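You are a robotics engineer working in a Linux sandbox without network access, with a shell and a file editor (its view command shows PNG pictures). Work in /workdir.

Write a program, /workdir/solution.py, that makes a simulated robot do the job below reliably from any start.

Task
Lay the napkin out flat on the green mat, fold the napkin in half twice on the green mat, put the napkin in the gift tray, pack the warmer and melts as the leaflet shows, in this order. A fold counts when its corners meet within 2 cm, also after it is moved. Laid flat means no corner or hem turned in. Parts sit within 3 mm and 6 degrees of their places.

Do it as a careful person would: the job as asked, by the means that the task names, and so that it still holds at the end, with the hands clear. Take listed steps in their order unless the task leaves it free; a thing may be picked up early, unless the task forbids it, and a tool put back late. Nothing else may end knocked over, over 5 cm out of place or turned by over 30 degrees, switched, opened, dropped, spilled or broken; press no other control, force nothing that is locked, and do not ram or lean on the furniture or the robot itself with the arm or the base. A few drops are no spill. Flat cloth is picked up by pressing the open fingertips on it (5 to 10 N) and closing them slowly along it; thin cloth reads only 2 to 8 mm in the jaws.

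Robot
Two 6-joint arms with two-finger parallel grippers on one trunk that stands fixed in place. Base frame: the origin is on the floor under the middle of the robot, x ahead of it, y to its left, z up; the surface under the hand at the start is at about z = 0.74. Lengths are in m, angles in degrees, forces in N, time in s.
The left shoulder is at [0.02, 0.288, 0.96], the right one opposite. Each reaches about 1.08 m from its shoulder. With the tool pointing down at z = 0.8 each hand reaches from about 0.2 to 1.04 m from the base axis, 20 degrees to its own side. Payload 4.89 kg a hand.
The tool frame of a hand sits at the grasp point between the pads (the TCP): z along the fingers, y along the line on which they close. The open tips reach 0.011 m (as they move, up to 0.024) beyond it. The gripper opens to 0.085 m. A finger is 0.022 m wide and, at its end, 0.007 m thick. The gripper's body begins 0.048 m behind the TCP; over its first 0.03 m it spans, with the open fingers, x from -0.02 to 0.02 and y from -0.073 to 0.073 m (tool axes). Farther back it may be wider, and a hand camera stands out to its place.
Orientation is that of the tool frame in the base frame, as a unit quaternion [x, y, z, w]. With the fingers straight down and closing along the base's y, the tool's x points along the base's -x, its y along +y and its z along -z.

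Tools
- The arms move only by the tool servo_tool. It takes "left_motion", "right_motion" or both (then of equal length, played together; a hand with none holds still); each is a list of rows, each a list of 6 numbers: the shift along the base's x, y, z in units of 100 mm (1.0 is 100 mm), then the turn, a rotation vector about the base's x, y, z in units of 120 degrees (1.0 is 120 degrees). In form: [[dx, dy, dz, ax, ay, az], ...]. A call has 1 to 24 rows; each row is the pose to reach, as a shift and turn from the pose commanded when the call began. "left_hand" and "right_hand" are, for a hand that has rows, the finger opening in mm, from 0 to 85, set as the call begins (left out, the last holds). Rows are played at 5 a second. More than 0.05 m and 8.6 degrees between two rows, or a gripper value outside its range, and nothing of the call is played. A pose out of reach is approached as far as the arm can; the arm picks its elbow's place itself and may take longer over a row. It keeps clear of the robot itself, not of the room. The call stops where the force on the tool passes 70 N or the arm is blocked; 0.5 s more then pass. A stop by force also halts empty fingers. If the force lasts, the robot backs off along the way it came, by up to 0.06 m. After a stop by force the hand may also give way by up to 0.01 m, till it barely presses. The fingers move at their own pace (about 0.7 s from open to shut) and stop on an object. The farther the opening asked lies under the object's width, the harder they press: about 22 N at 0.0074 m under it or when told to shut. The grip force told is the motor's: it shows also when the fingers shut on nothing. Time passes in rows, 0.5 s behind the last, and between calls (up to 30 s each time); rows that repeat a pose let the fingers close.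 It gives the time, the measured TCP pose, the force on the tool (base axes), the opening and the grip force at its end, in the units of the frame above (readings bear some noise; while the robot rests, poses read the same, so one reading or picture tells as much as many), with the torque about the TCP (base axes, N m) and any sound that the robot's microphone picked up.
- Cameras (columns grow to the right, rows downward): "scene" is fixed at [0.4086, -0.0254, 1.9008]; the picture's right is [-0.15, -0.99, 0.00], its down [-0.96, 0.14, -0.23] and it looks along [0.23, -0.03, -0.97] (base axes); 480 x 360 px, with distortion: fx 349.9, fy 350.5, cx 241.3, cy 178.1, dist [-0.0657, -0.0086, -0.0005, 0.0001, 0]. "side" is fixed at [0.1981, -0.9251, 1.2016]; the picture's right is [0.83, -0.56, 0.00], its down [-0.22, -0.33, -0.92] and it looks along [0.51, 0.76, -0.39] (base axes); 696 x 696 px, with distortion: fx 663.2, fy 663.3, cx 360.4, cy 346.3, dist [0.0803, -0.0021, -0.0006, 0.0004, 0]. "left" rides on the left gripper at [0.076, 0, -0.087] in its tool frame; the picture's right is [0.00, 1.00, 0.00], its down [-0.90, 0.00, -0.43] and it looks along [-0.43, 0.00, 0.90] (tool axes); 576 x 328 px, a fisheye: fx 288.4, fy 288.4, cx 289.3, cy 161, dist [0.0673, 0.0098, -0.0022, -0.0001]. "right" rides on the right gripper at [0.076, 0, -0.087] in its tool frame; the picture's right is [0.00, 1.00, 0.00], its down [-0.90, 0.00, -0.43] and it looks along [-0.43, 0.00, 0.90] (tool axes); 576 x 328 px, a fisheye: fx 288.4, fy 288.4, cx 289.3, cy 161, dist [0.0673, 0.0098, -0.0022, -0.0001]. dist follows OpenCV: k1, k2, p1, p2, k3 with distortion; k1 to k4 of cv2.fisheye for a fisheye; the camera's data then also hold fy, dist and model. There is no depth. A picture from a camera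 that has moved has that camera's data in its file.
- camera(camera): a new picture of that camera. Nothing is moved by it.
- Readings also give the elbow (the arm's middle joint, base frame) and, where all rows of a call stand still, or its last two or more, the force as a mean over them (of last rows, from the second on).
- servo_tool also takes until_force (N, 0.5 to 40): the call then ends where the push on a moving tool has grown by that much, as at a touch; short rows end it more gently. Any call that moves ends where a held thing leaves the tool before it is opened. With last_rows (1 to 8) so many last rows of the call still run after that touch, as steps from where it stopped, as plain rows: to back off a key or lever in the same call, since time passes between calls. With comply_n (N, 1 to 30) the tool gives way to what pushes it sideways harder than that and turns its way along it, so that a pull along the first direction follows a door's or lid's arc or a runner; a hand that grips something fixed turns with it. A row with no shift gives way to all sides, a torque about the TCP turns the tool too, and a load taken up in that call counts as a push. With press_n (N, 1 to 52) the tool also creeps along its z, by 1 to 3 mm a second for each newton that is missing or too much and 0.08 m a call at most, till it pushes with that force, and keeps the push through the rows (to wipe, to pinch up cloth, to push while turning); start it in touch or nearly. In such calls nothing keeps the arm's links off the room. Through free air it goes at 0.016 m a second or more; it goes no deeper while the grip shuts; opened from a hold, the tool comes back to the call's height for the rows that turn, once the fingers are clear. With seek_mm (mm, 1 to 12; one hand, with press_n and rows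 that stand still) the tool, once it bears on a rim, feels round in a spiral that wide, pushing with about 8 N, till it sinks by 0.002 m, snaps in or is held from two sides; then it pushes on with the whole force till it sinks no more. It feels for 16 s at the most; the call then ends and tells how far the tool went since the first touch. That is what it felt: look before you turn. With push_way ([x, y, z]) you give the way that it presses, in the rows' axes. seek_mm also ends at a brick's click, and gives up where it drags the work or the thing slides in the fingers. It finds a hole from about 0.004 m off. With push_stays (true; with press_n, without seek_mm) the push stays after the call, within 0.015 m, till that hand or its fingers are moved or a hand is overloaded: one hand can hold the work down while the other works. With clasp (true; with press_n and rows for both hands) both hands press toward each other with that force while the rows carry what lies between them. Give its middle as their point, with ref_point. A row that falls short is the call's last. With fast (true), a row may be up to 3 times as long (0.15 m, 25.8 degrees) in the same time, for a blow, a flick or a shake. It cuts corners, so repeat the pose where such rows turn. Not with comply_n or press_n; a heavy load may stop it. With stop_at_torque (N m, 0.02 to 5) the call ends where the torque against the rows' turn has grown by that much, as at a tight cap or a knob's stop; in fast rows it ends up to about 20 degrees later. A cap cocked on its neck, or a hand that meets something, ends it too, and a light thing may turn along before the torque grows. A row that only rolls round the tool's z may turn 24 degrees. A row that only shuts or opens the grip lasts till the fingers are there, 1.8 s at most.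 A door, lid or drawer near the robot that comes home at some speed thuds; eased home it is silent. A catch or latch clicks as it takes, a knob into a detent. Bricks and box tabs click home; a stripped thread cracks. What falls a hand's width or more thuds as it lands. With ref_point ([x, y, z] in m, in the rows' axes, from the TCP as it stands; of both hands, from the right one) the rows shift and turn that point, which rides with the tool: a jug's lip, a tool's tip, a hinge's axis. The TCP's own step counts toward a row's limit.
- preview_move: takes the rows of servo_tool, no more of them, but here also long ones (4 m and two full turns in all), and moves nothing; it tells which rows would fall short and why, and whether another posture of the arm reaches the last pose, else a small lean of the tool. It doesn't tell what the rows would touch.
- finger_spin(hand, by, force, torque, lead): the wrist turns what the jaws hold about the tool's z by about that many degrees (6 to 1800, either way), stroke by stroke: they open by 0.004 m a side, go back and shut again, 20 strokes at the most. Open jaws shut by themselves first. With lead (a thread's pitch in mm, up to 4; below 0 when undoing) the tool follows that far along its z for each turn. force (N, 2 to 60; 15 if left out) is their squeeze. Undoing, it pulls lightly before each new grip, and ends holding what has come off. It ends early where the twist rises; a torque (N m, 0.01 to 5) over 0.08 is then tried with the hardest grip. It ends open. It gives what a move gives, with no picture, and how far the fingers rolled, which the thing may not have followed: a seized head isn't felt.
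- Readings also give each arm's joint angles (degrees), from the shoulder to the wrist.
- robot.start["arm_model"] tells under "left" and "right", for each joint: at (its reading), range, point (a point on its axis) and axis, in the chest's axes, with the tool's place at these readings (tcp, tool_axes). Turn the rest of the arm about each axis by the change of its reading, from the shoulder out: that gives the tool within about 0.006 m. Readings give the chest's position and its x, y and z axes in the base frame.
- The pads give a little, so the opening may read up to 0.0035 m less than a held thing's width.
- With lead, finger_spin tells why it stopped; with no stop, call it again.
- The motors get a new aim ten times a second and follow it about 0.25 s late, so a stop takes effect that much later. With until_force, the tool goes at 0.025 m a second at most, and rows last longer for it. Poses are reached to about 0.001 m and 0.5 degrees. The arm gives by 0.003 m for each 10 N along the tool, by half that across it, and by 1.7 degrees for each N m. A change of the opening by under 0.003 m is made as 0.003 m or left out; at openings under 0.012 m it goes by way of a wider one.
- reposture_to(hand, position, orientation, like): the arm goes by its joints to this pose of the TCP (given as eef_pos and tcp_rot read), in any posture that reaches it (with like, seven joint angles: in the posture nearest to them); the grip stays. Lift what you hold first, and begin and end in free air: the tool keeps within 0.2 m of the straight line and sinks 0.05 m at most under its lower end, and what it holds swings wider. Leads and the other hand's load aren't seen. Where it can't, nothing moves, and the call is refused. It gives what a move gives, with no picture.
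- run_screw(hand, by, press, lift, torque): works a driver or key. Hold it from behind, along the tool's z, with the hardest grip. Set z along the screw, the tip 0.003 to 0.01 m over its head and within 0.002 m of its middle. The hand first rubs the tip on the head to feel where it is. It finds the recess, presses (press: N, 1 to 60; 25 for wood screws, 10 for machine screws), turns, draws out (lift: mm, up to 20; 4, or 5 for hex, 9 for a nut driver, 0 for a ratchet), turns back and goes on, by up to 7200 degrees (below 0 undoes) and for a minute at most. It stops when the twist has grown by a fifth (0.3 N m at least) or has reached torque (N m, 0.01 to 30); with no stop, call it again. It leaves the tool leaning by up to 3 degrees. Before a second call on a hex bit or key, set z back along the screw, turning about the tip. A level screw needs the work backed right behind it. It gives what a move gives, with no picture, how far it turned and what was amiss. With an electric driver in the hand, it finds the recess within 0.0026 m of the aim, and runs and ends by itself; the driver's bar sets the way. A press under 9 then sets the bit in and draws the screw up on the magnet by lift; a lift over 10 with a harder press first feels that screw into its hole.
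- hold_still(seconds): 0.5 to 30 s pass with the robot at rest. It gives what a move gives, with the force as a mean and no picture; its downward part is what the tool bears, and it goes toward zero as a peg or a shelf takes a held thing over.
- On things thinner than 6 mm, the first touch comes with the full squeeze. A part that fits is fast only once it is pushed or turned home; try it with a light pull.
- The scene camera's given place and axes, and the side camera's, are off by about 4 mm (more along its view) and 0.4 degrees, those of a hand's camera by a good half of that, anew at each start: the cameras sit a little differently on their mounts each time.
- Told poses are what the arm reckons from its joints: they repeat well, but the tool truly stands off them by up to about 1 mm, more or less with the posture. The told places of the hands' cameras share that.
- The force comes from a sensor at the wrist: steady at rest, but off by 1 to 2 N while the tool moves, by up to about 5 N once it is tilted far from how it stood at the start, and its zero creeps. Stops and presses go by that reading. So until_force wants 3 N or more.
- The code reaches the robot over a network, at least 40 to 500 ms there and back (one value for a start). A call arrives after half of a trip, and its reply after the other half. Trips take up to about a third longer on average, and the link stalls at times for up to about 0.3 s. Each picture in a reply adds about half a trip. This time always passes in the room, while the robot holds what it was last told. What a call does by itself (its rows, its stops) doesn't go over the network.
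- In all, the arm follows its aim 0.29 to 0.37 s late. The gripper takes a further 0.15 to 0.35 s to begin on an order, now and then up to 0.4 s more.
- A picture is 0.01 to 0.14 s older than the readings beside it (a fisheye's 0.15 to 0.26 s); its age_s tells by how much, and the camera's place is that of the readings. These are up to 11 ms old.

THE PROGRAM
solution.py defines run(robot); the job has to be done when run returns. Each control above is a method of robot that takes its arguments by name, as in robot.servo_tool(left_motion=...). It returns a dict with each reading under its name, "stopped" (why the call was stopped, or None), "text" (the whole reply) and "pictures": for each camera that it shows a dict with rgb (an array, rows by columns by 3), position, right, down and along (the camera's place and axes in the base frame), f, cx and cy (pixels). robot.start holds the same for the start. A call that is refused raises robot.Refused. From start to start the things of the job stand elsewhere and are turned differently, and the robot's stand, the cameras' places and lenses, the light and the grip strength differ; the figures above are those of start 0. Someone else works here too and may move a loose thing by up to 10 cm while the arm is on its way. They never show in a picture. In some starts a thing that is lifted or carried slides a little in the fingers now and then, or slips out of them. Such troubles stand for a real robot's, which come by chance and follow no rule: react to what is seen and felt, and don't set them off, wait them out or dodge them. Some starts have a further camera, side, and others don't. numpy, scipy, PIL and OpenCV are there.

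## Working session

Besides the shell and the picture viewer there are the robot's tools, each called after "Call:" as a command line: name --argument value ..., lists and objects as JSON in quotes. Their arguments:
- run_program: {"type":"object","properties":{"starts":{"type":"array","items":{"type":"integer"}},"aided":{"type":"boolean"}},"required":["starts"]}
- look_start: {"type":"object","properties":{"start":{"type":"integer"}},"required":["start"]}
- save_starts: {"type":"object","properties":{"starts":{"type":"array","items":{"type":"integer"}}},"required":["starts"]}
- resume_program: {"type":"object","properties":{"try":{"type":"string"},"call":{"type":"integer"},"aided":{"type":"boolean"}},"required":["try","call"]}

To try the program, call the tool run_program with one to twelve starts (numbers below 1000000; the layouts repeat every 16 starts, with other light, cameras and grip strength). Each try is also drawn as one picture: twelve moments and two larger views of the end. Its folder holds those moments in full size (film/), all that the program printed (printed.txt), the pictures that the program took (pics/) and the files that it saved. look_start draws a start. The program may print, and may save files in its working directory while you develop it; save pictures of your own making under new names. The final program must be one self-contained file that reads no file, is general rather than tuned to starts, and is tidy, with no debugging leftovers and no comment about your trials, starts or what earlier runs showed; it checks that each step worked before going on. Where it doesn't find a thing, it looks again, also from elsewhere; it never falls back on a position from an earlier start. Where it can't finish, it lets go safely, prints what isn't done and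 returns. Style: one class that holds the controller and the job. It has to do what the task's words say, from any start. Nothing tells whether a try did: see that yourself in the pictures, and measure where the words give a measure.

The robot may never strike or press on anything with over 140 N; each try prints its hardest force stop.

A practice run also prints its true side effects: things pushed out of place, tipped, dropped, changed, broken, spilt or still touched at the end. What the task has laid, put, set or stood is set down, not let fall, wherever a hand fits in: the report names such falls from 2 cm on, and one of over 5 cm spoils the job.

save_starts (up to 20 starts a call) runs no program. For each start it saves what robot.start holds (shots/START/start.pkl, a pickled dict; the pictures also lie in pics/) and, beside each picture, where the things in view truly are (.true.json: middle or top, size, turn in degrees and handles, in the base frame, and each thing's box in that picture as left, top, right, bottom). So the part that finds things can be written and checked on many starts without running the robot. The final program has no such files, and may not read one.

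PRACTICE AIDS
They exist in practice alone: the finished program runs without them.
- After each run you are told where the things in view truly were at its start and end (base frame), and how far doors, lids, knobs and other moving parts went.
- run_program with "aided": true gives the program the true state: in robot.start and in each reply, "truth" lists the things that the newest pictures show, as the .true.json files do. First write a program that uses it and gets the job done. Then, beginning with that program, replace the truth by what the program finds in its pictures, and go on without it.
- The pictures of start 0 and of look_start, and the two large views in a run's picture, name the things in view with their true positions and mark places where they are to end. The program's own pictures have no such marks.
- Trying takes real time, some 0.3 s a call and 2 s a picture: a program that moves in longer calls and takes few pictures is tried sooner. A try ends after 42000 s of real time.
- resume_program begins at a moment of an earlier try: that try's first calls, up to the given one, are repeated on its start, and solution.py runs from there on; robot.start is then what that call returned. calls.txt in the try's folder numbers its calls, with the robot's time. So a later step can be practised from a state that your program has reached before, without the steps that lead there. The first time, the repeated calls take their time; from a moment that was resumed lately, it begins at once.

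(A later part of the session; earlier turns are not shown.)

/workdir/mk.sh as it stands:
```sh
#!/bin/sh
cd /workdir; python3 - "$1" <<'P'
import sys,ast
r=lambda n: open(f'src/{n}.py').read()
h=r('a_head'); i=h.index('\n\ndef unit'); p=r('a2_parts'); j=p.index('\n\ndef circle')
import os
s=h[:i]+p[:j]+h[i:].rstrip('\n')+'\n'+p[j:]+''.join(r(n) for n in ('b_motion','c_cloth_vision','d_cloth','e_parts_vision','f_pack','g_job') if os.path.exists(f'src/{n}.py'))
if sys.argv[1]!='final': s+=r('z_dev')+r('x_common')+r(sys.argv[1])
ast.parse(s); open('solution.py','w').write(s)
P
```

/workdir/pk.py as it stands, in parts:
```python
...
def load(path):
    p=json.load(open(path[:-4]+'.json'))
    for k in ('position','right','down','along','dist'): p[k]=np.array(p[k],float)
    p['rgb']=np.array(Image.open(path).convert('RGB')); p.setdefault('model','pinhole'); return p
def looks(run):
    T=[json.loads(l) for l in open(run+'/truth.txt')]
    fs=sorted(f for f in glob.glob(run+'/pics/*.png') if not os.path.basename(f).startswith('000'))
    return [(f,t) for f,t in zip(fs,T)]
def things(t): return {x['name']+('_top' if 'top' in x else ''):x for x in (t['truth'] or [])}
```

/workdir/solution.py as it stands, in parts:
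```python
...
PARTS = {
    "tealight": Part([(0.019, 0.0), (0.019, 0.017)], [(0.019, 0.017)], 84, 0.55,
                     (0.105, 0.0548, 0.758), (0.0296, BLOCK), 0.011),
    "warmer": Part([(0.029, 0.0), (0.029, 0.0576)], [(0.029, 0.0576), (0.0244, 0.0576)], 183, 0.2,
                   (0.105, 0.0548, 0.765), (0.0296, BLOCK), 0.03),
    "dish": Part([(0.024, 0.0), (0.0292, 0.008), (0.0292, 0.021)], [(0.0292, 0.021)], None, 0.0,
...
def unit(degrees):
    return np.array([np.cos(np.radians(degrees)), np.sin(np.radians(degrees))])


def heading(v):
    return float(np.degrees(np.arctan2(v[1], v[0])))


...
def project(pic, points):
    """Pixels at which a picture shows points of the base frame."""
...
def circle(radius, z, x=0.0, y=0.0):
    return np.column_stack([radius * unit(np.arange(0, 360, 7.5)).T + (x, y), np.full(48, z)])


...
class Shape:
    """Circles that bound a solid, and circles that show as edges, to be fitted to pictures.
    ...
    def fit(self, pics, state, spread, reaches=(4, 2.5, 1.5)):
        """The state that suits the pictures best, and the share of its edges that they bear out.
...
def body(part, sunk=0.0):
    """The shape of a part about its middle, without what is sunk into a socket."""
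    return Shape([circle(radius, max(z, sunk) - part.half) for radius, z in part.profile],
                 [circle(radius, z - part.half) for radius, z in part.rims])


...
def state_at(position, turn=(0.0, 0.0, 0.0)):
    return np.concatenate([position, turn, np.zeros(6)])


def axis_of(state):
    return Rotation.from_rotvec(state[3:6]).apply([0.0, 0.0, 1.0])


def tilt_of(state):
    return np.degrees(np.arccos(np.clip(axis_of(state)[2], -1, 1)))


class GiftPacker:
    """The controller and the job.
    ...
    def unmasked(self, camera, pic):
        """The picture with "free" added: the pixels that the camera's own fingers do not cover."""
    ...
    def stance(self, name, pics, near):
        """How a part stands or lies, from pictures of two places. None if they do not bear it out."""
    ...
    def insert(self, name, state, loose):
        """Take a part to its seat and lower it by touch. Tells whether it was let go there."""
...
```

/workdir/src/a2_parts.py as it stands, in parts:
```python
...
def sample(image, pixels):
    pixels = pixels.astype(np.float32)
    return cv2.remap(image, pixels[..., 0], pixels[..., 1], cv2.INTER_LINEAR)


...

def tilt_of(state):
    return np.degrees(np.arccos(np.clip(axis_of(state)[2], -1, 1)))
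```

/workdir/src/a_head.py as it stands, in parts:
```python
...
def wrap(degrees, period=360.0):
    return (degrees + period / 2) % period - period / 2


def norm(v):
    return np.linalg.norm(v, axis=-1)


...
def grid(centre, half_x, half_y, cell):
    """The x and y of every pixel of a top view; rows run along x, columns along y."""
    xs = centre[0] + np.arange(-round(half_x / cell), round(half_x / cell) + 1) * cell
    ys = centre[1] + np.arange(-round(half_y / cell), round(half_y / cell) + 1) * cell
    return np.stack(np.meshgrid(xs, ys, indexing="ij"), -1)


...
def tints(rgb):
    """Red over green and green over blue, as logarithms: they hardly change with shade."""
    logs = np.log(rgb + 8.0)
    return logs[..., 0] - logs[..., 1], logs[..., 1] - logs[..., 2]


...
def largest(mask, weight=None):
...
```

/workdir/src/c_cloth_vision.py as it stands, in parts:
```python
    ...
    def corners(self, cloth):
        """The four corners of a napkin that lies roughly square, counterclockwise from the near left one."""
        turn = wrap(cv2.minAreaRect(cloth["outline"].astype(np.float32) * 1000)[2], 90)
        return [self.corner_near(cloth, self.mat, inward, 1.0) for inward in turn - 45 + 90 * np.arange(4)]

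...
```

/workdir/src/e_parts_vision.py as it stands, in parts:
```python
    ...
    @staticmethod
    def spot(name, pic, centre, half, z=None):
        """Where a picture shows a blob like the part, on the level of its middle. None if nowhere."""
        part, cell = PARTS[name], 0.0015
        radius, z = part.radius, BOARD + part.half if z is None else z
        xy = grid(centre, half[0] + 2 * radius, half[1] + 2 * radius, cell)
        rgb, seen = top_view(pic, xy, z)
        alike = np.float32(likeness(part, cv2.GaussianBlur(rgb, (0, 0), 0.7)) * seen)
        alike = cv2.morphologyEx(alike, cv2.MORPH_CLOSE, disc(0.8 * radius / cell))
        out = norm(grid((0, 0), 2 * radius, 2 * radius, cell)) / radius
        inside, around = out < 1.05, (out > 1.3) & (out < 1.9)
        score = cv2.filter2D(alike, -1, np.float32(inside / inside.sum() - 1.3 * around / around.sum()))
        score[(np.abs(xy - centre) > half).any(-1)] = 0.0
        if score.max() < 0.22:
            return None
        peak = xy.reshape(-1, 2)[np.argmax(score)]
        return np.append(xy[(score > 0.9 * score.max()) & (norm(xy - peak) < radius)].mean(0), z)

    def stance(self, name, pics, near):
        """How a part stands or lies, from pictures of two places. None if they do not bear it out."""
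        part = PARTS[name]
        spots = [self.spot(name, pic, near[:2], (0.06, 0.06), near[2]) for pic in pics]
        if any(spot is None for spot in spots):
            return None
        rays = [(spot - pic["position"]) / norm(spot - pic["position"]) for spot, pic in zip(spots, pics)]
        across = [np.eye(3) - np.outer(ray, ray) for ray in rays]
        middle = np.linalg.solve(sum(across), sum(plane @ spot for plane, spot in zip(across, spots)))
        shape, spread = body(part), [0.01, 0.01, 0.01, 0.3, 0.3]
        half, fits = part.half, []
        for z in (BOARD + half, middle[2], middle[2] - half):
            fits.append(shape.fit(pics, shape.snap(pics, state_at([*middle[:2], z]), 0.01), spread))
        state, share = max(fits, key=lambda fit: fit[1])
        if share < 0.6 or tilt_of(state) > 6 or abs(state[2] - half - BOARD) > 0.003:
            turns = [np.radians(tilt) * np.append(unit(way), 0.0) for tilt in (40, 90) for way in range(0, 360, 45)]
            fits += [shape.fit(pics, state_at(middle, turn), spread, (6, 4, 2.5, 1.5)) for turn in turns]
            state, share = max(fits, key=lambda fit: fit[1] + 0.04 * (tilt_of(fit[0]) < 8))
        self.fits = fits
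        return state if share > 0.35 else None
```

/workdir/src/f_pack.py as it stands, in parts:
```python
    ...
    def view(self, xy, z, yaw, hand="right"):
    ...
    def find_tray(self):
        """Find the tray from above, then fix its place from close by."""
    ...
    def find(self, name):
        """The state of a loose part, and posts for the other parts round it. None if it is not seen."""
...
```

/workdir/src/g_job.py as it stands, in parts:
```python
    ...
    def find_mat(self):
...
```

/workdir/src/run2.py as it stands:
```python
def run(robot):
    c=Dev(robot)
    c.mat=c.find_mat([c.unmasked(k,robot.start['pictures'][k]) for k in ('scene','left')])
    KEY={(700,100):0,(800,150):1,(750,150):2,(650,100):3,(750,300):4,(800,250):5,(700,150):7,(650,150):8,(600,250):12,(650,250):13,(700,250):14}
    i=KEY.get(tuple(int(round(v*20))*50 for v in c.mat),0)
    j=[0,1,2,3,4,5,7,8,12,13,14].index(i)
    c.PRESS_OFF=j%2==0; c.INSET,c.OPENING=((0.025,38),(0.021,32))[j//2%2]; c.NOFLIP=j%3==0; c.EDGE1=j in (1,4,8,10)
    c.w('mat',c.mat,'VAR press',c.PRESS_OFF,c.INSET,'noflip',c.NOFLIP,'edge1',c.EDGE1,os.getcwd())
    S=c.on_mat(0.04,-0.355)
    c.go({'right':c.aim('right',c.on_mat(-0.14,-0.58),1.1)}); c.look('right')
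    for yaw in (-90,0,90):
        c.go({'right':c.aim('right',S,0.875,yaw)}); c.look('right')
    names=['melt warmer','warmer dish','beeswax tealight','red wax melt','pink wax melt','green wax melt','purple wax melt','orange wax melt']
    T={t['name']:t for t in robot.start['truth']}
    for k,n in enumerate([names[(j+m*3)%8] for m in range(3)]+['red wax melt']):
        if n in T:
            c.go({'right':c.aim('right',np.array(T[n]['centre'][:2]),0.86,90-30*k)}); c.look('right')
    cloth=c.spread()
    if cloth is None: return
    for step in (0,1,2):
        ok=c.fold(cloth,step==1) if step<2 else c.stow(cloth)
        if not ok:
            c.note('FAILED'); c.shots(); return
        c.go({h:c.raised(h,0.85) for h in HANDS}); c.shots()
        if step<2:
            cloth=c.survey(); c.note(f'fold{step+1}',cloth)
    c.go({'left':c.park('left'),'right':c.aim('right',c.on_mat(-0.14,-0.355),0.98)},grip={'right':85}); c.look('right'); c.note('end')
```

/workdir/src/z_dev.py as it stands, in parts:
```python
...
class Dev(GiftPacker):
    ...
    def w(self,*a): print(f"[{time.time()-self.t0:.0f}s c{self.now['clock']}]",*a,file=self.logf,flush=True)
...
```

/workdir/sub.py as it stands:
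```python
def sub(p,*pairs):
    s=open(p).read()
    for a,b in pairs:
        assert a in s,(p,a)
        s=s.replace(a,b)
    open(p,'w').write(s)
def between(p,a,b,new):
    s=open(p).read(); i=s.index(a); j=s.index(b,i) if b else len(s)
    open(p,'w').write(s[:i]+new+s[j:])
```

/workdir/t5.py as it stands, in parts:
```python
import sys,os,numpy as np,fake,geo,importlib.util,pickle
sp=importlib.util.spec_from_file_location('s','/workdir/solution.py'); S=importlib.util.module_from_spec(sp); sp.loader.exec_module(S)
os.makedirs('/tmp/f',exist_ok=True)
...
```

View /workdir/v/a.png

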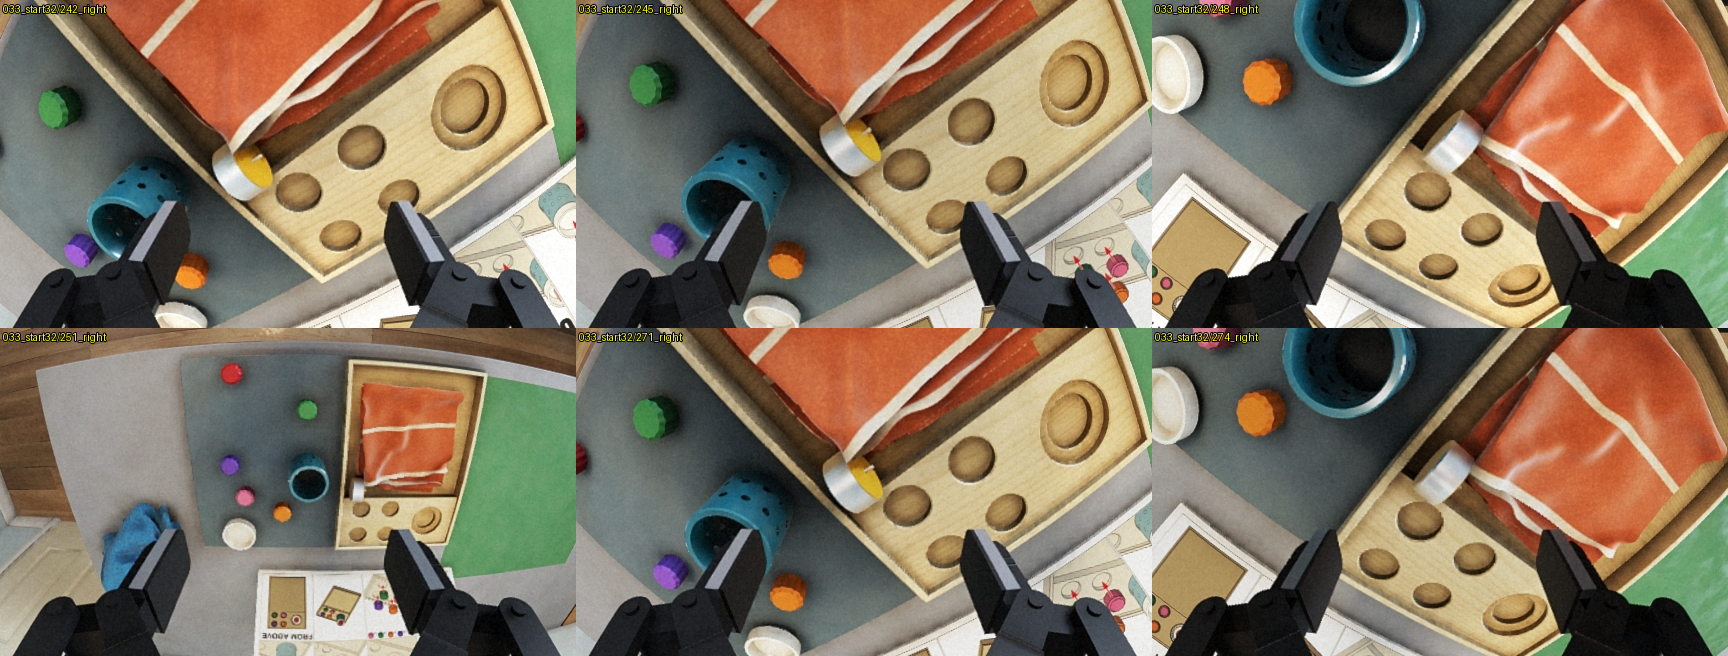

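```bash
cd /workdir && for d in runs/028_start* runs/029_start*; do echo "== $d"; grep -E "P red melt (stance|check)" $d/log.txt | sed -E 's/np.float64//g' | cut -c8-250; done | head -90
```

```text
== runs/028_start0
197.4] P red melt stance [494.4, -530.6, 761.7] tilt 1 [((0.72), 1, -15), ((0.72), 1, -8), ((0.7), 2, -33)] TRUE [0.494, -0.531, 0.762] 0 err [0.4, 0.4, -0.3]
228.6] P red melt check [737.8, -200.0, 836.6] tilt 13 [ 0.1 -0.1  2.1] 0.6 TRUE [0.738, -0.2, 0.836] 0 err [-0.2, -0.0, 0.6]
== runs/028_start12
181.2] P red melt stance [397.2, -399.6, 762.0] tilt 3 [((0.69), 3, -42), ((0.68), 3, -42), ((0.69), 4, -50)] TRUE [0.398, -0.4, 0.762] 0 err [-0.8, 0.4, 0.0]
209.1] P red melt check [636.6, -51.6, 834.7] tilt 3 [0.5 0.2 0.2] 0.56 TRUE [0.637, -0.052, 0.836] 0 err [-0.4, 0.4, -1.3]
== runs/028_start2
178.1] P red melt stance [567.8, -590.0, 753.4] tilt 90 [((0.34), 11, 173), ((0.4), 8, 147), ((0.39), 7, 165), ((0.39), 13, -111), ((0.39), 15, -42), ((0.58), 43, -4), ((0.42), 11, 111), ((0.5), 65, 93), ((0.37), 29, 157), ((0.37), 31, 168), (
209.3] P red melt stance [741.1, -500.0, 762.0] tilt 3 [((0.71), 3, -25), ((0.71), 2, -23), ((0.7), 3, -35)] TRUE [0.741, -0.499, 0.762] 0 err [0.1, -1.0, -0.0]
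236.0] P red melt check [788.6, -154.6, 836.1] tilt 9 [ 0.7 -0.3  1.6] 0.62 TRUE [0.789, -0.154, 0.836] 0 err [-0.4, -0.6, 0.1]
== runs/028_start5
182.8] P red melt stance [624.9, -473.5, 754.1] tilt 36 [((0.44), 9, -118), ((0.46), 8, -86), ((0.54), 18, -57), ((0.76), 38, -89), ((0.76), 36, -82), ((0.49), 21, -23), ((0.53), 47, 37), ((0.54), 42, 81), ((0.64), 49, 129), ((0.5), 42, 172), 
214.6] P red melt stance [751.8, -406.0, 762.1] tilt 3 [((0.7), 3, -42), ((0.69), 3, -44), ((0.69), 3, -54)] TRUE [0.751, -0.407, 0.762] 0 err [0.8, 1.0, 0.1]
242.9] P red melt check [837.9, -48.8, 836.4] tilt 9 [0.7 0.9 1.9] 0.64 TRUE [0.838, -0.049, 0.836] 0 err [-0.1, 0.2, 0.4]
== runs/029_start1
== runs/029_start11
167.3] P red melt stance [530.5, -396.6, 764.3] tilt 1 [((0.88), 1, -127), ((0.88), 1, -128), ((0.88), 1, -135)] TRUE [0.53, -0.396, 0.762] 0 err [0.5, -0.6, 2.3]
200.2] P red melt check [788.8, -153.7, 837.9] tilt 1 [ 1.1 -0.6  1.4] 0.87 TRUE [0.788, -0.153, 0.836] 0 err [0.8, -0.7, 1.9]
== runs/029_start14
145.5] P red melt stance [492.4, -460.0, 763.5] tilt 0 [((0.88), 1, -70), ((0.88), 0, -99), ((0.87), 0, -58)] TRUE [0.492, -0.46, 0.762] 0 err [0.4, 0.0, 1.5]
175.2] P red melt check [736.3, -49.8, 838.0] tilt 2 [-0.8  1.3  1.5] 0.88 TRUE [0.736, -0.05, 0.836] 0 err [0.3, 0.2, 2.0]
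== runs/029_start15
143.9] P red melt stance [613.4, -497.4, 763.2] tilt 1 [((0.92), 2, -172), ((0.92), 1, -178), ((0.91), 2, -177)] TRUE [0.613, -0.497, 0.762] 0 err [0.4, -0.4, 1.2]
169.1] P red melt check [838.3, -153.9, 837.3] tilt 2 [ 1.6 -1.7  0.8] 0.91 TRUE [0.838, -0.154, 0.836] 0 err [0.3, 0.1, 1.3]
== runs/029_start18
330.3] P red melt stance [567.9, -587.3, 756.1] tilt 91 [((0.85), 91, 86), ((0.83), 90, -93), ((0.54), 106, 6), ((0.52), 109, -11), ((0.5), 25, 119)] TRUE [0.568, -0.589, 0.755] 90 err [-0.1, 1.7, 1.1]
c363.4] P red melt stance [703.9, -514.3, 765.1] tilt 1 [((0.9), 1, -102), ((0.9), 1, -112), ((0.89), 1, -106)] TRUE [0.704, -0.515, 0.762] 180 err [-0.1, 0.7, 3.1]
c396.2] P red melt check [789.9, -152.7, 839.2] tilt 2 [3.  1.3 2.7] 0.85 TRUE [0.79, -0.154, 0.836] 180 err [-0.1, 1.3, 3.2]
c426.1] P red melt check [788.5, -152.8, 839.3] tilt 1 [1.5 1.2 2.8] 0.84 TRUE [0.789, -0.154, 0.836] 180 err [-0.5, 1.2, 3.3]
== runs/029_start21
== runs/029_start4
226.0] P red melt stance [531.1, -408.4, 764.0] tilt 0 [((0.88), 0, -93), ((0.87), 0, -91), ((0.87), 0, -95)] TRUE [0.532, -0.409, 0.762] 0 err [-0.9, 0.6, 2.0]
260.5] P red melt check [787.3, -0.6, 837.5] tilt 1 [1.8 0.9 1. ] 0.84 TRUE [0.788, -0.001, 0.836] 0 err [-0.7, 0.4, 1.5]
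== runs/029_start6
177.2] P red melt stance [653.4, -438.4, 756.4] tilt 90 [((0.9), 90, -86), ((0.76), 86, 95), ((0.61), 111, -73), ((0.57), 39, -110), ((0.55), 110, 11)] TRUE [0.654, -0.439, 0.755] 90 err [-0.6, 0.6, 1.4]
204.6] P red melt stance [580.5, -350.6, 763.9] tilt 1 [((0.87), 1, -154), ((0.87), 1, -155), ((0.87), 1, -158)] TRUE [0.581, -0.351, 0.762] 0 err [-0.5, 0.4, 1.9]
231.6] P red melt check [786.9, -0.5, 838.1] tilt 2 [1.  0.6 1.6] 0.84 TRUE [0.788, -0.001, 0.836] 0 err [-1.1, 0.5, 2.1]
== runs/029_start7
== runs/029_start9
c372.4] P red melt stance [588.8, -446.2, 763.7] tilt 1 [((0.88), 1, -133), ((0.88), 1, -134), ((0.87), 1, -130)] TRUE [0.589, -0.447, 0.762] 0 err [-0.2, 0.8, 1.7]
c399.0] P red melt check [836.4, -47.3, 837.8] tilt 2 [0.8 1.5 1.3] 0.89 TRUE [0.837, -0.048, 0.836] 0 err [-0.6, 0.7, 1.8]
```

```bash
cd /workdir && cat pk.py | head -40; for s in 029_start18 029_start6 028_start2; do echo $s; grep -n -B12 "P red melt stance" runs/$s/log.txt | grep -E "look|stance" | cut -c1-70; done
```

```text
import numpy as np, cv2, json, glob, os
from PIL import Image
def load(path):
    p=json.load(open(path[:-4]+'.json'))
    for k in ('position','right','down','along','dist'): p[k]=np.array(p[k],float)
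    p['rgb']=np.array(Image.open(path).convert('RGB')); p.setdefault('model','pinhole'); return p
def looks(run):
    T=[json.loads(l) for l in open(run+'/truth.txt')]
    fs=sorted(f for f in glob.glob(run+'/pics/*.png') if not os.path.basename(f).startswith('000'))
    return [(f,t) for f,t in zip(fs,T)]
def things(t): return {x['name']+('_top' if 'top' in x else ''):x for x in (t['truth'] or [])}
029_start18
219-[897s c313.9]    look right 40
222-[910s c319.2]    look right 41
226-[926s c325.1]    look right 42
229-[943s c330.3]    look right 43
230:[944s c330.3] P red melt stance [567.9, -587.3, 756.1] tilt 91 [(n
245-[1022s c358.3]    look right 45
248-[1034s c363.4]    look right 46
249:[1034s c363.4] P red melt stance [703.9, -514.3, 765.1] tilt 1 [(n
029_start6
144-[524s c163.9]    look right 28
147-[538s c168.1]    look right 29
151-[552s c172.9]    look right 30
154-[565s c177.2]    look right 31
155:[565s c177.2] P red melt stance [653.4, -438.4, 756.4] tilt 90 [(n
170-[628s c200.5]    look right 33
173-[636s c204.6]    look right 34
174:[636s c204.6] P red melt stance [580.5, -350.6, 763.9] tilt 1 [(np
028_start2
162-[428s c169.3]    look right 27
166-[437s c173.3]    look right 28
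170-[447s c178.1]    look right 29
171:[448s c178.1] P red melt stance [567.8, -590.0, 753.4] tilt 90 [(n
186-[501s c200.2]    look right 31
190-[511s c204.3]    look right 32
194-[523s c209.3]    look right 33
195:[524s c209.3] P red melt stance [741.1, -500.0, 762.0] tilt 3 [(np
```

```bash
cd /workdir && cat > /tmp/c1.py <<'P'
import sys; sys.path.insert(0,'/workdir')
import pk,cv2,numpy as np,importlib.util
sp=importlib.util.spec_from_file_location('s','/workdir/solution.py'); S=importlib.util.module_from_spec(sp); sp.loader.exec_module(S)
rows=[]
for run,ns in (('029_start18',(42,43,44,45,46,47)),('029_start6',(30,31,32,33,34,35)),('028_start2',(28,29,30,32,33,34))):
    L=pk.looks('runs/'+run); row=[]
    for n in ns:
        f,t=L[n-1]; p=pk.load(f); th=pk.things(t).get('red wax melt')
        c=th['centre'] if th else c
        u,v=S.project(p,np.array(c)); im=cv2.getRectSubPix(p['rgb'],(100,100),(float(u),float(v)))
        im=cv2.resize(im,None,fx=3,fy=3,interpolation=cv2.INTER_CUBIC); cv2.putText(im,f"{n} t{th and th['tilt']}",(3,15),0,.5,(255,255,0),1); row.append(im)
    rows.append(np.hstack(row))
cv2.imwrite('v/a.png',np.vstack(rows)[...,::-1])
P
python3 /tmp/c1.py
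```

```text
(no output)
```

View /workdir/v/a.png

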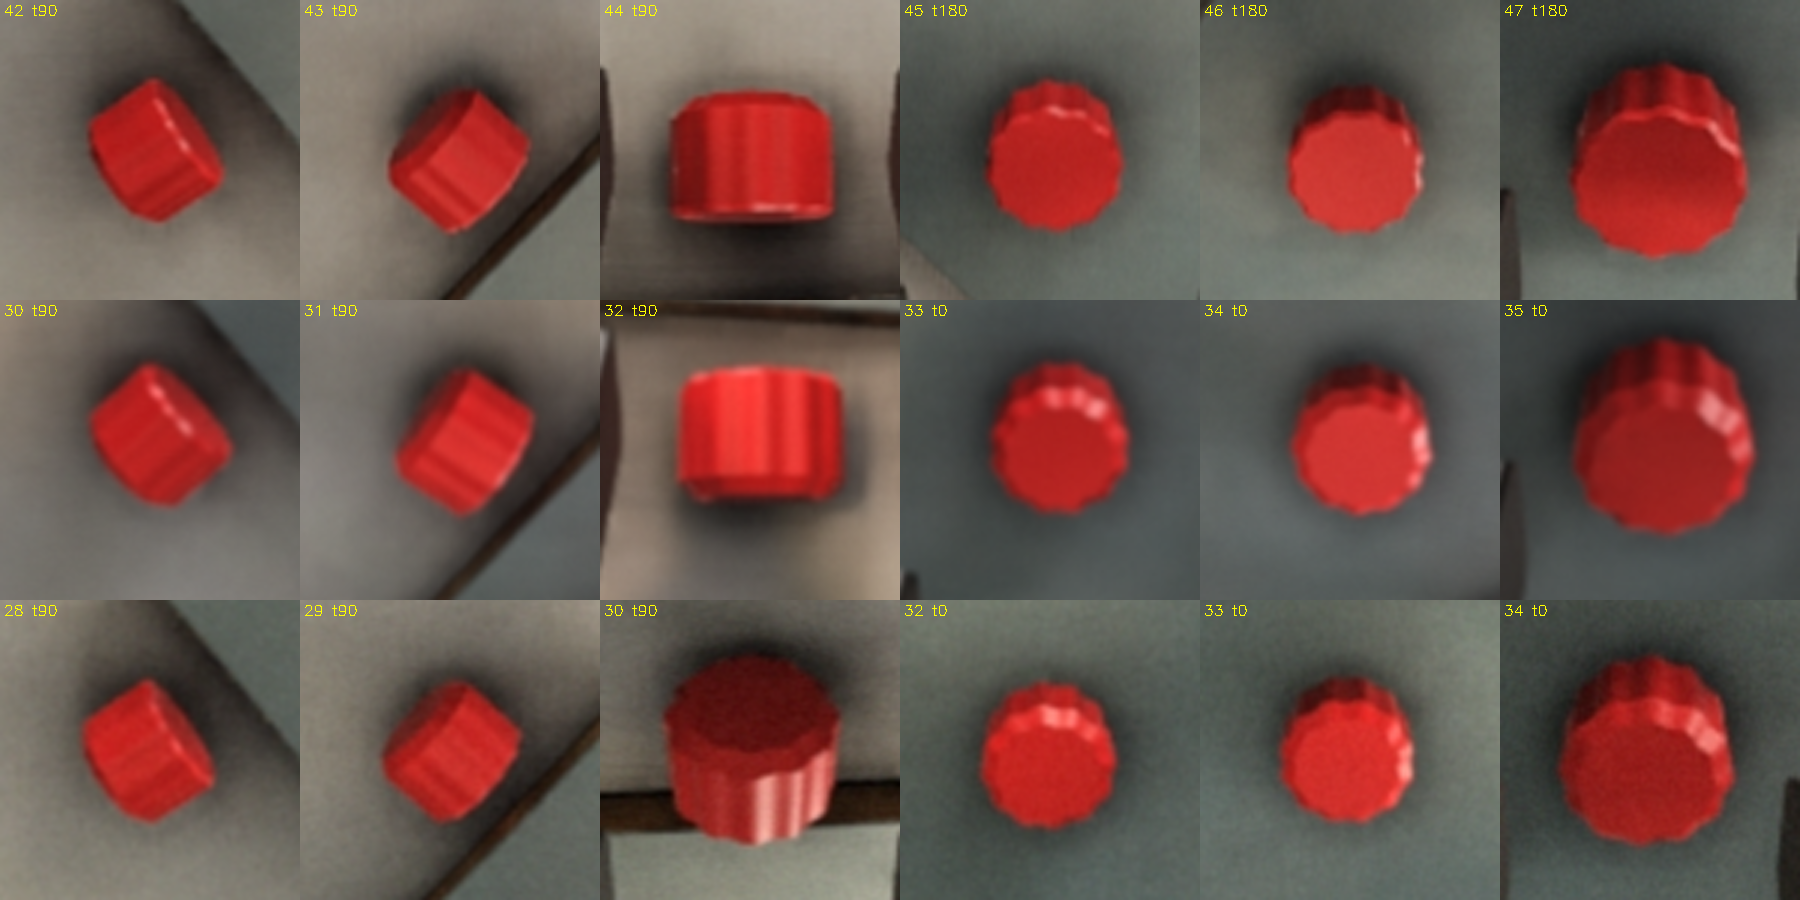

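```bash
cd /workdir && cat > /tmp/c2.py <<'P'
import sys; sys.path.insert(0,'/workdir')
import pk,cv2,numpy as np,importlib.util,re,ast
from scipy.spatial.transform import Rotation as R
sp=importlib.util.spec_from_file_location('s','/workdir/solution.py'); S=importlib.util.module_from_spec(sp); sp.loader.exec_module(S)
def prep(run,n):
    L=pk.looks('runs/'+run); f,t=L[n-1]; p=pk.load(f)
    c=S.GiftPacker.__new__(S.GiftPacker); c.camera_errors={}
    m=re.search(r'calib right (\[.*?\])',open(f'runs/{run}/log.txt').read())
    if m: c.camera_errors['right']=np.array(ast.literal_eval(m.group(1)))[6:]/1000
    c.pose=lambda h: np.array(t[h][0]); c.width=lambda h: t[h][1]
    return c,c.unmasked('right',p),pk.things(t).get('red wax melt')
part=S.PARTS['red melt']; shape=S.body(part)
for run,ns in (('029_start18',(42,43,44)),('029_start6',(30,31,32)),('028_start2',(28,29,30))):
    P=[prep(run,n) for n in ns]; c=P[0][0]; pics=[p[1] for p in P]
    st=c.stance('red melt',pics[:2],np.array(P[0][2]['centre']))
    print(run,sorted([(round(float(q),2),round(S.tilt_of(s)),round(S.heading(S.axis_of(s)))) for s,q in c.fits])[::-1][:3])
    for name,ps in (('two',pics[:2]),('close',pics[2:]),('all',pics)):
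        out=[]
        for way in (-90,90):
            s0=S.state_at(st[:3],np.radians(90)*np.append(S.unit(way+90),0))
            s,q=shape.fit(ps,s0,[.003,.003,.003,.1,.1],(4,2.5,1.5)); out.append(round(float(q),2))
        print('   ',name,out)
for run,ns in (('029_start18',(45,46,47)),('029_start6',(33,34,35)),('028_start2',(32,33,34))):
    P=[prep(run,n) for n in ns]; pics=[p[1] for p in P]
    sil=S.Shape([S.circle(r,z-part.half) for r,z in part.profile],[])
    for name,ps in (('two',pics[:2]),('all',pics)):
        print(run,name,[round(float(sil.fit(ps,S.state_at(P[0][2]['centre'],(t,0,0)),[.003,.003,.003,.03,.03])[1]),2) for t in (0,np.pi)])
P
python3 /tmp/c2.py
```

```text
029_start18 [(0.79, 92, 85), (0.78, 90, -93), (0.51, 106, 6)]
    two [0.77, 0.78]
    close [0.92, 0.78]
    all [0.74, 0.73]
029_start6 [(0.65, 93, -86), (0.53, 87, 94), (0.46, 116, -72)]
    two [0.65, 0.54]
    close [0.9, 0.89]
    all [0.57, 0.51]
028_start2 [(0.83, 92, 85), (0.8, 88, -94), (0.57, 107, 6)]
    two [0.81, 0.82]
    close [0.8, 0.9]
    all [0.74, 0.79]
029_start18 two [0.88, 0.89]
029_start18 all [0.85, 0.85]
029_start6 two [0.55, 0.57]
029_start6 all [0.47, 0.45]
028_start2 two [0.9, 0.9]
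028_start2 all [0.88, 0.88]
```

```bash
cd /workdir && python3 - <<'P'
from sub import sub, between
sub('src/e_parts_vision.py',
('''    def spot(name, pic, centre, half, z=None):
        """Where a picture shows a blob like the part, on the level of its middle. None if nowhere."""
        part, cell = PARTS[name], 0.0015
''','''    def spot(name, pic, centre, half, z=None, white=False):
        """Where a picture shows a blob like the part, on the level of its middle. None if nowhere."""
        part, cell = PARTS[name]._replace(hue=None) if white else PARTS[name], 0.0015
'''),
('''        spots = [self.spot(name, pic, near[:2], (0.06, 0.06), near[2]) for pic in pics]
        if any(spot is None for spot in spots):
            return None
''','''        spots = [self.spot(name, pic, near[:2], (0.06, 0.06), near[2]) for pic in pics]
        coloured = [spot for spot in spots if spot is not None]
        if name == "tealight" and len(coloured) == 1:
            spots = [self.spot(name, pic, coloured[0][:2], (0.02, 0.02), near[2], white=True) if spot is None else spot
                     for spot, pic in zip(spots, pics)]
        if any(spot is None for spot in spots):
            return None
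'''),
('''        self.fits = fits
        return state if share > 0.35 else None
''','''        self.fits = fits
        if name == "tealight" and tilt_of(state) > 60 and (np.mean(coloured, 0) - state[:3]) @ axis_of(state) < 0:
            state = upended(state)
        return state if share > 0.35 else None

    @staticmethod
    def bevel_ahead(name, pic, state):
        """Whether a lying melt's axis points to its top: seen broadside, that end has the blunter corners."""
        along = axis_of(state)
        across = np.cross(along, state[:3] - pic["position"])
        flat = grid((0, 0), 0.02, 0.022, 0.0002)
        pixels = project(pic, state[:3] + flat @ np.array([along, across / norm(across)]))
        rgb = sample(np.float32(pic["rgb"]), pixels)
        red, yellow = tints(rgb)
        hue = unit(PARTS[name].hue)
        colour = red * hue[0] + yellow * hue[1]
        inside = flat[largest(colour > (np.median(colour[norm(flat) < 0.008]) + np.median(colour[norm(flat) > 0.019])) / 2)]
        cut = [2 * (inside[:, 0] * end).max() - sum((inside @ (end, side)).max() for side in (-1, 1)) for end in (1, -1)]
        return cut[0] - cut[1]
'''))
sub('src/a2_parts.py',('''def tilt_of(state):''','''def upended(state):
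    return state_at(state[:3], (Rotation.from_rotvec(state[3:6]) * Rotation.from_rotvec([np.pi, 0.0, 0.0])).as_rotvec())


def tilt_of(state):'''))
P
./mk.sh run22; cat > /tmp/c3.py <<'P'
exec(open('/tmp/c2.py').read().split("for run,ns")[0])
for run,ns in (('029_start18',(42,43,44)),('029_start6',(30,31,32)),('028_start2',(28,29,30))):
    P=[prep(run,n) for n in ns]; c=P[0][0]; pics=[p[1] for p in P]
    st=c.stance('red melt',pics[:2],np.array(P[0][2]['centre']))
    for p in pics: print(run,round(S.heading(S.axis_of(st))),'d',round((p['position']-st[:3])@S.axis_of(st),3),round(c.bevel_ahead('red melt',p,st)*1000,1))
run='033_start32'; L=pk.looks('runs/'+run); ns=[i+1 for i,(f,t) in enumerate(L) if f[-13:-10] in('245','248')]
P=[prep(run,n) for n in ns]; c=P[0][0]; st=c.stance('tealight',[p[1] for p in P],np.array([.6835,-.3415,.7605]))
print(st if st is None else (st[:3],S.axis_of(st)),sorted([(round(float(q),2),round(S.tilt_of(s)),round(S.heading(S.axis_of(s)))) for s,q in c.fits])[::-1][:3])
P
python3 /tmp/c3.py
```

```text
029_start18 85 d 0.042 -3.8
029_start18 85 d -0.055 0.6
029_start18 85 d 0.018 -6.8
029_start6 -86 d -0.065 3.8
029_start6 -86 d 0.031 -1.0
029_start6 -86 d 0.016 -1.8
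028_start2 85 d 0.04 -3.2
028_start2 85 d -0.056 0.6
028_start2 85 d -0.111 -4.8
(array([ 0.67431549, -0.33412431,  0.78491132]), array([0.9956984 , 0.09122612, 0.01620151])) [(0.42, 89, 5), (0.42, 16, 122), (0.39, 91, -175)]
```

```bash
cd /workdir && python3 - <<'P'
from sub import sub, between
s=open('src/e_parts_vision.py').read()
i=s.index('    @staticmethod\n    def bevel_ahead')
s=s[:i]+'''    @staticmethod
    def outline_misfit(name, pics, state):
        """How badly a part's outline in the pictures suits a state, whatever its place and the blur."""
        part, ways = PARTS[name], unit(np.arange(0, 360, 7.5))
        solid, outlines = body(part).solid, []
        for pic in pics:
            size = norm(np.ptp(Shape.pixels(pic, solid, state), axis=0)) / 2
            offsets = grid((0, 0), size, size, 0.25)
            rgb = sample(np.float32(pic["rgb"]), project(pic, state[:3]) + offsets)
            colour = (rgb @ [[1, 0], [-1, 1], [0, -1]]) @ unit(part.hue)
            level = (np.median(colour[norm(offsets) < size / 2]) + np.median(colour[norm(offsets) > size])) / 2
            outlines.append((offsets[largest(colour > level)] @ ways).max(0))
        slack = np.column_stack([*ways, np.ones(ways.shape[1])])

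        def misses(turn):
            turned = state_at(state[:3], (Rotation.from_rotvec(turn) * Rotation.from_rotvec(state[3:6])).as_rotvec())
            off = np.array([(Shape.pixels(pic, solid, turned) @ ways).max(0) for pic in pics]).T - np.transpose(outlines)
            return np.append(off - slack @ np.linalg.lstsq(slack, off, rcond=None)[0], 5 * turn)

        return optimize.least_squares(misses, np.zeros(3)).cost
'''
open('src/e_parts_vision.py','w').write(s)
P
./mk.sh run22; cat > /tmp/c3.py <<'P'
exec(open('/tmp/c2.py').read().split("for run,ns")[0])
for run,ns in (('029_start18',(42,43,44)),('029_start6',(30,31,32)),('028_start2',(28,29,30)),('029_start18',(45,46,47)),('029_start6',(33,34,35)),('028_start2',(32,33,34))):
    P=[prep(run,n) for n in ns]; c=P[0][0]; pics=[p[1] for p in P]
    st=c.stance('red melt',pics[:2],np.array(P[0][2]['centre']))
    print(run,P[0][2]['tilt'],round(S.heading(S.axis_of(st))),[[round(float(c.outline_misfit('red melt',ps,s)),1) for s in (st,S.upended(st))] for ps in (pics[:2],pics[2:],pics)])
P
python3 /tmp/c3.py
```

```text
029_start18 90 85 [[28.2, 24.2], [20.8, 1.5], [49.5, 26.5]]
029_start6 90 -86 [[19.1, 24.1], [9.3, 7.4], [29.3, 37.1]]
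028_start2 90 85 [[19.3, 10.8], [6.7, 4.7], [26.6, 19.5]]
029_start18 180 165 [[24.0, 24.2], [8.6, 8.4], [36.4, 36.4]]
029_start6 0 -47 [[34.5, 37.8], [60.5, 39.2], [79.5, 83.4]]
028_start2 0 155 [[19.7, 19.5], [7.0, 6.8], [31.4, 31.9]]
```

```bash
cd /workdir && cat > /tmp/c4.py <<'P'
exec(open('/tmp/c2.py').read().split("for run,ns")[0])
rows=[]
for run,ns,flip in (('029_start18',(42,43,44),1),('029_start6',(30,31,32),0),('028_start2',(28,29,30),1)):
    P=[prep(run,n) for n in ns]; c=P[0][0]; pics=[p[1] for p in P]
    st=c.stance('red melt',pics[:2],np.array(P[0][2]['centre']))
    if flip: st=S.upended(st)
    row=[]
    for pic in pics:
        s,_=shape.fit([pic],st,[.003,.003,0,.03,.03])
        ctr=S.project(pic,s[:3]); off=S.grid((0,0),40,40,.125).transpose(1,0,2)
        rgb=S.sample(np.float32(pic['rgb']),ctr+off); im=rgb.astype(np.uint8).copy()
        col=(rgb[...,0]-rgb[...,1])/(rgb.sum(-1)+30)
        lv=(np.median(col[S.norm(off)<12])+np.median(col[S.norm(off)>38]))/2
        cs,_=cv2.findContours(S.largest(col>lv).astype(np.uint8),cv2.RETR_EXTERNAL,cv2.CHAIN_APPROX_NONE); cv2.drawContours(im,cs,-1,(0,255,255),1)
        h=cv2.convexHull(((S.Shape.pixels(pic,shape.solid,s)-ctr+40)*8).astype(np.int32)); cv2.polylines(im,[h],True,(255,255,0),1)
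        row.append(im[60:-60,20:-20])
    rows.append(np.hstack(row))
cv2.imwrite('v/a.png',np.vstack(rows)[...,::-1])
P
python3 /tmp/c4.py
```

```text
(no output)
```

View /workdir/v/a.png

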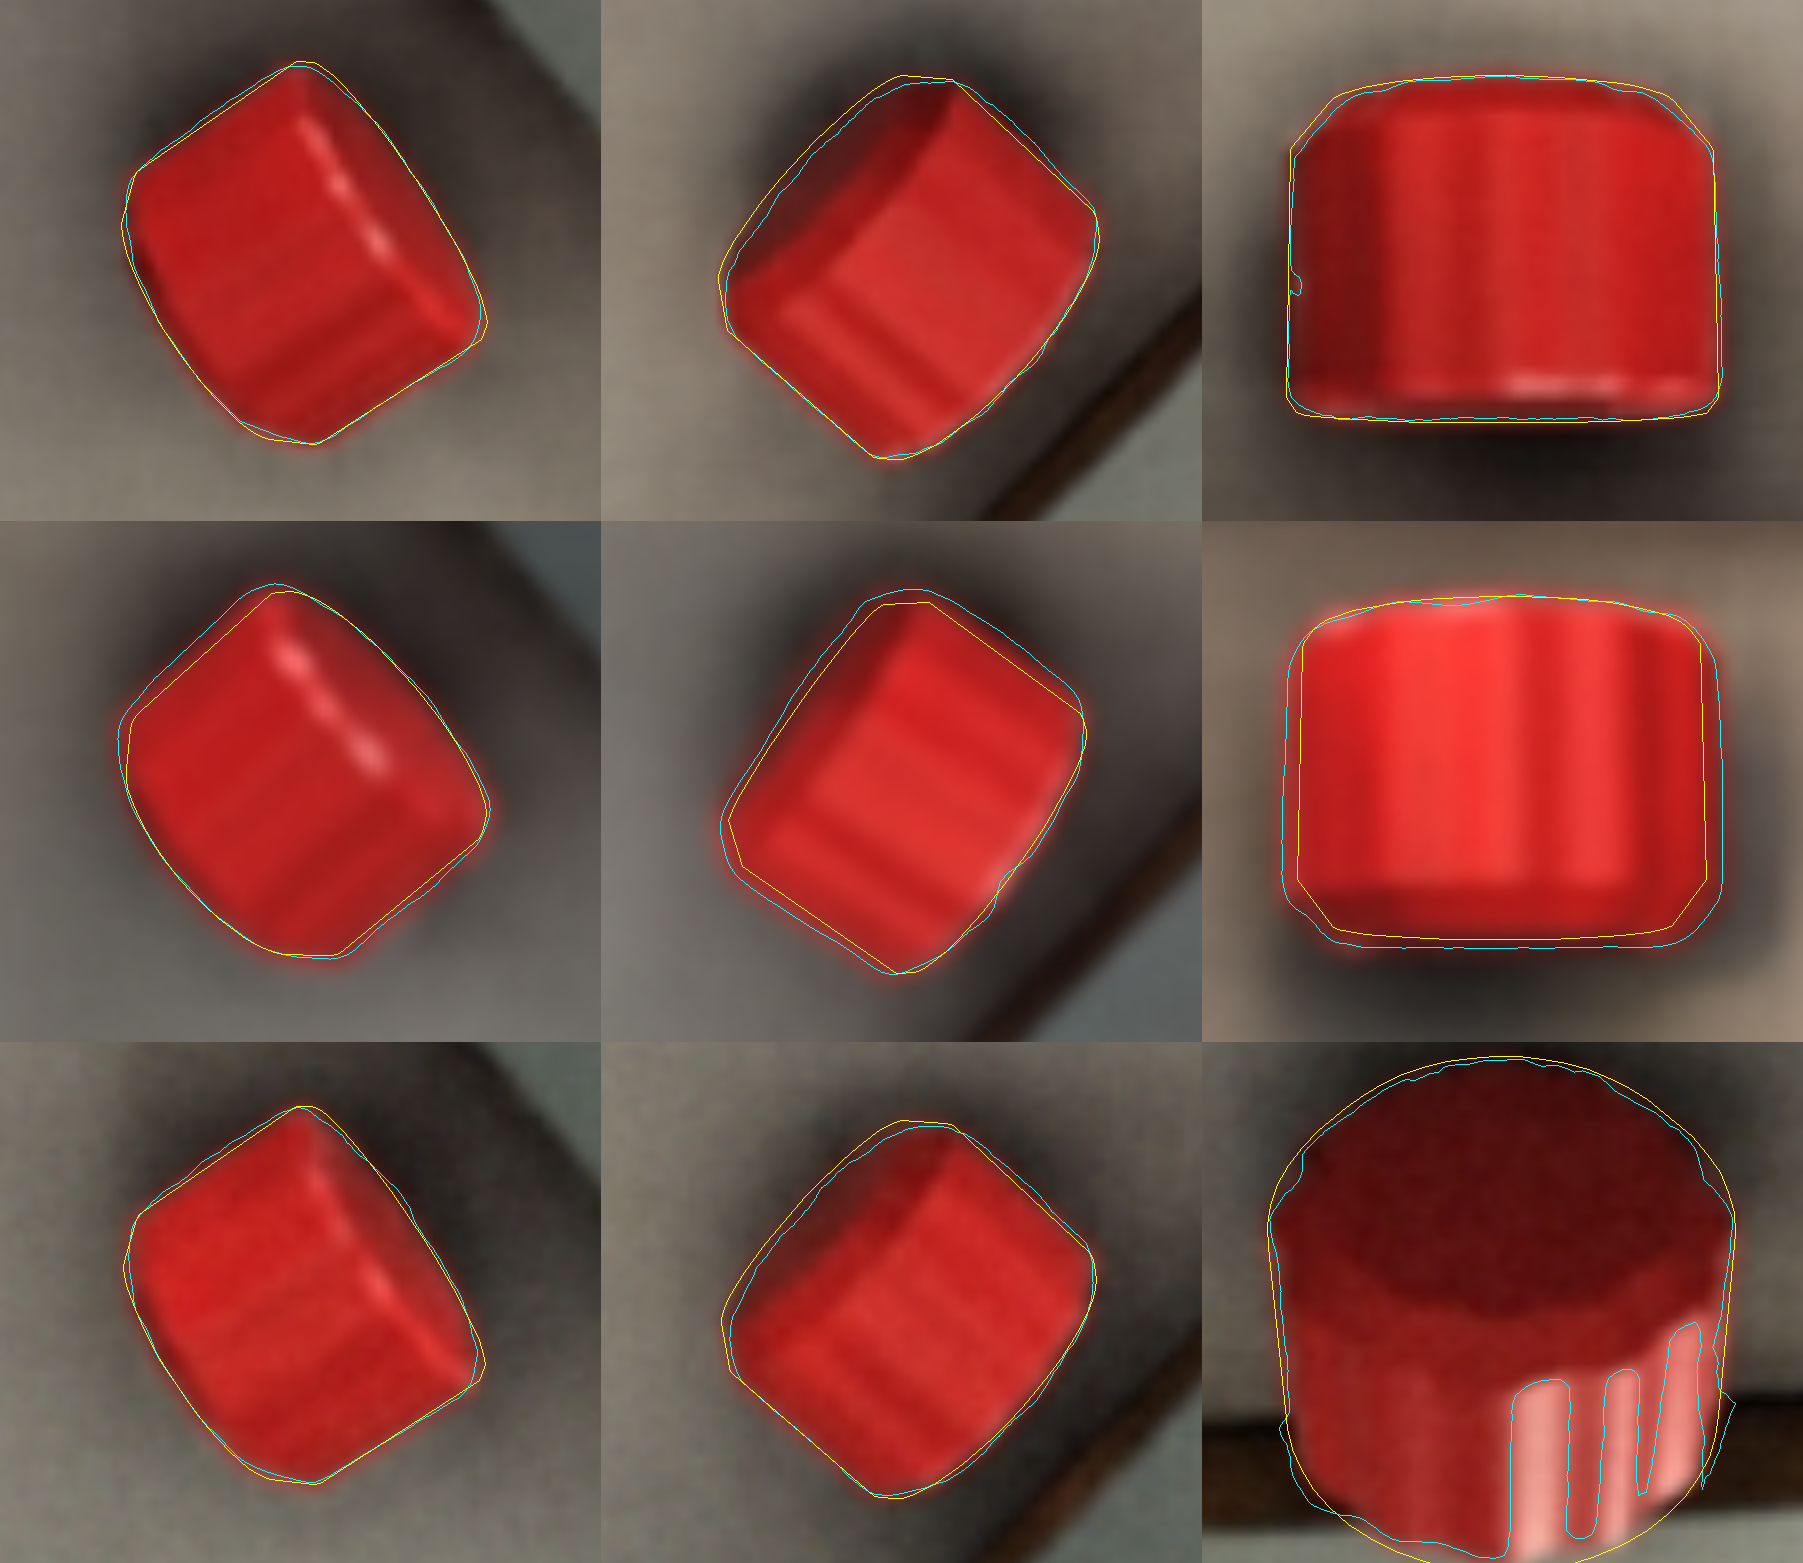

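```bash
cd /workdir && cat > src/run23.py <<'P'
def run(robot):
    c=Dev(robot); c.fits=[]
    if not (c.find_mat() and c.find_tray()): print('no bearings'); return
    state,loose=c.find('red melt')
    way=heading(axis_of(state)); c.w('STATE',state.tolist(),c.npic)
    for yaw in (wrap(way+90),wrap(way-90)):
        c.view(state[:2],state[2]+0.06,yaw)
    for yaw in (wrap(way),wrap(way+180)):
        c.view(state[:2]+0.076*unit(yaw),state[2]+0.08,yaw)
P
./mk.sh run23
```

```text
(no output)
```

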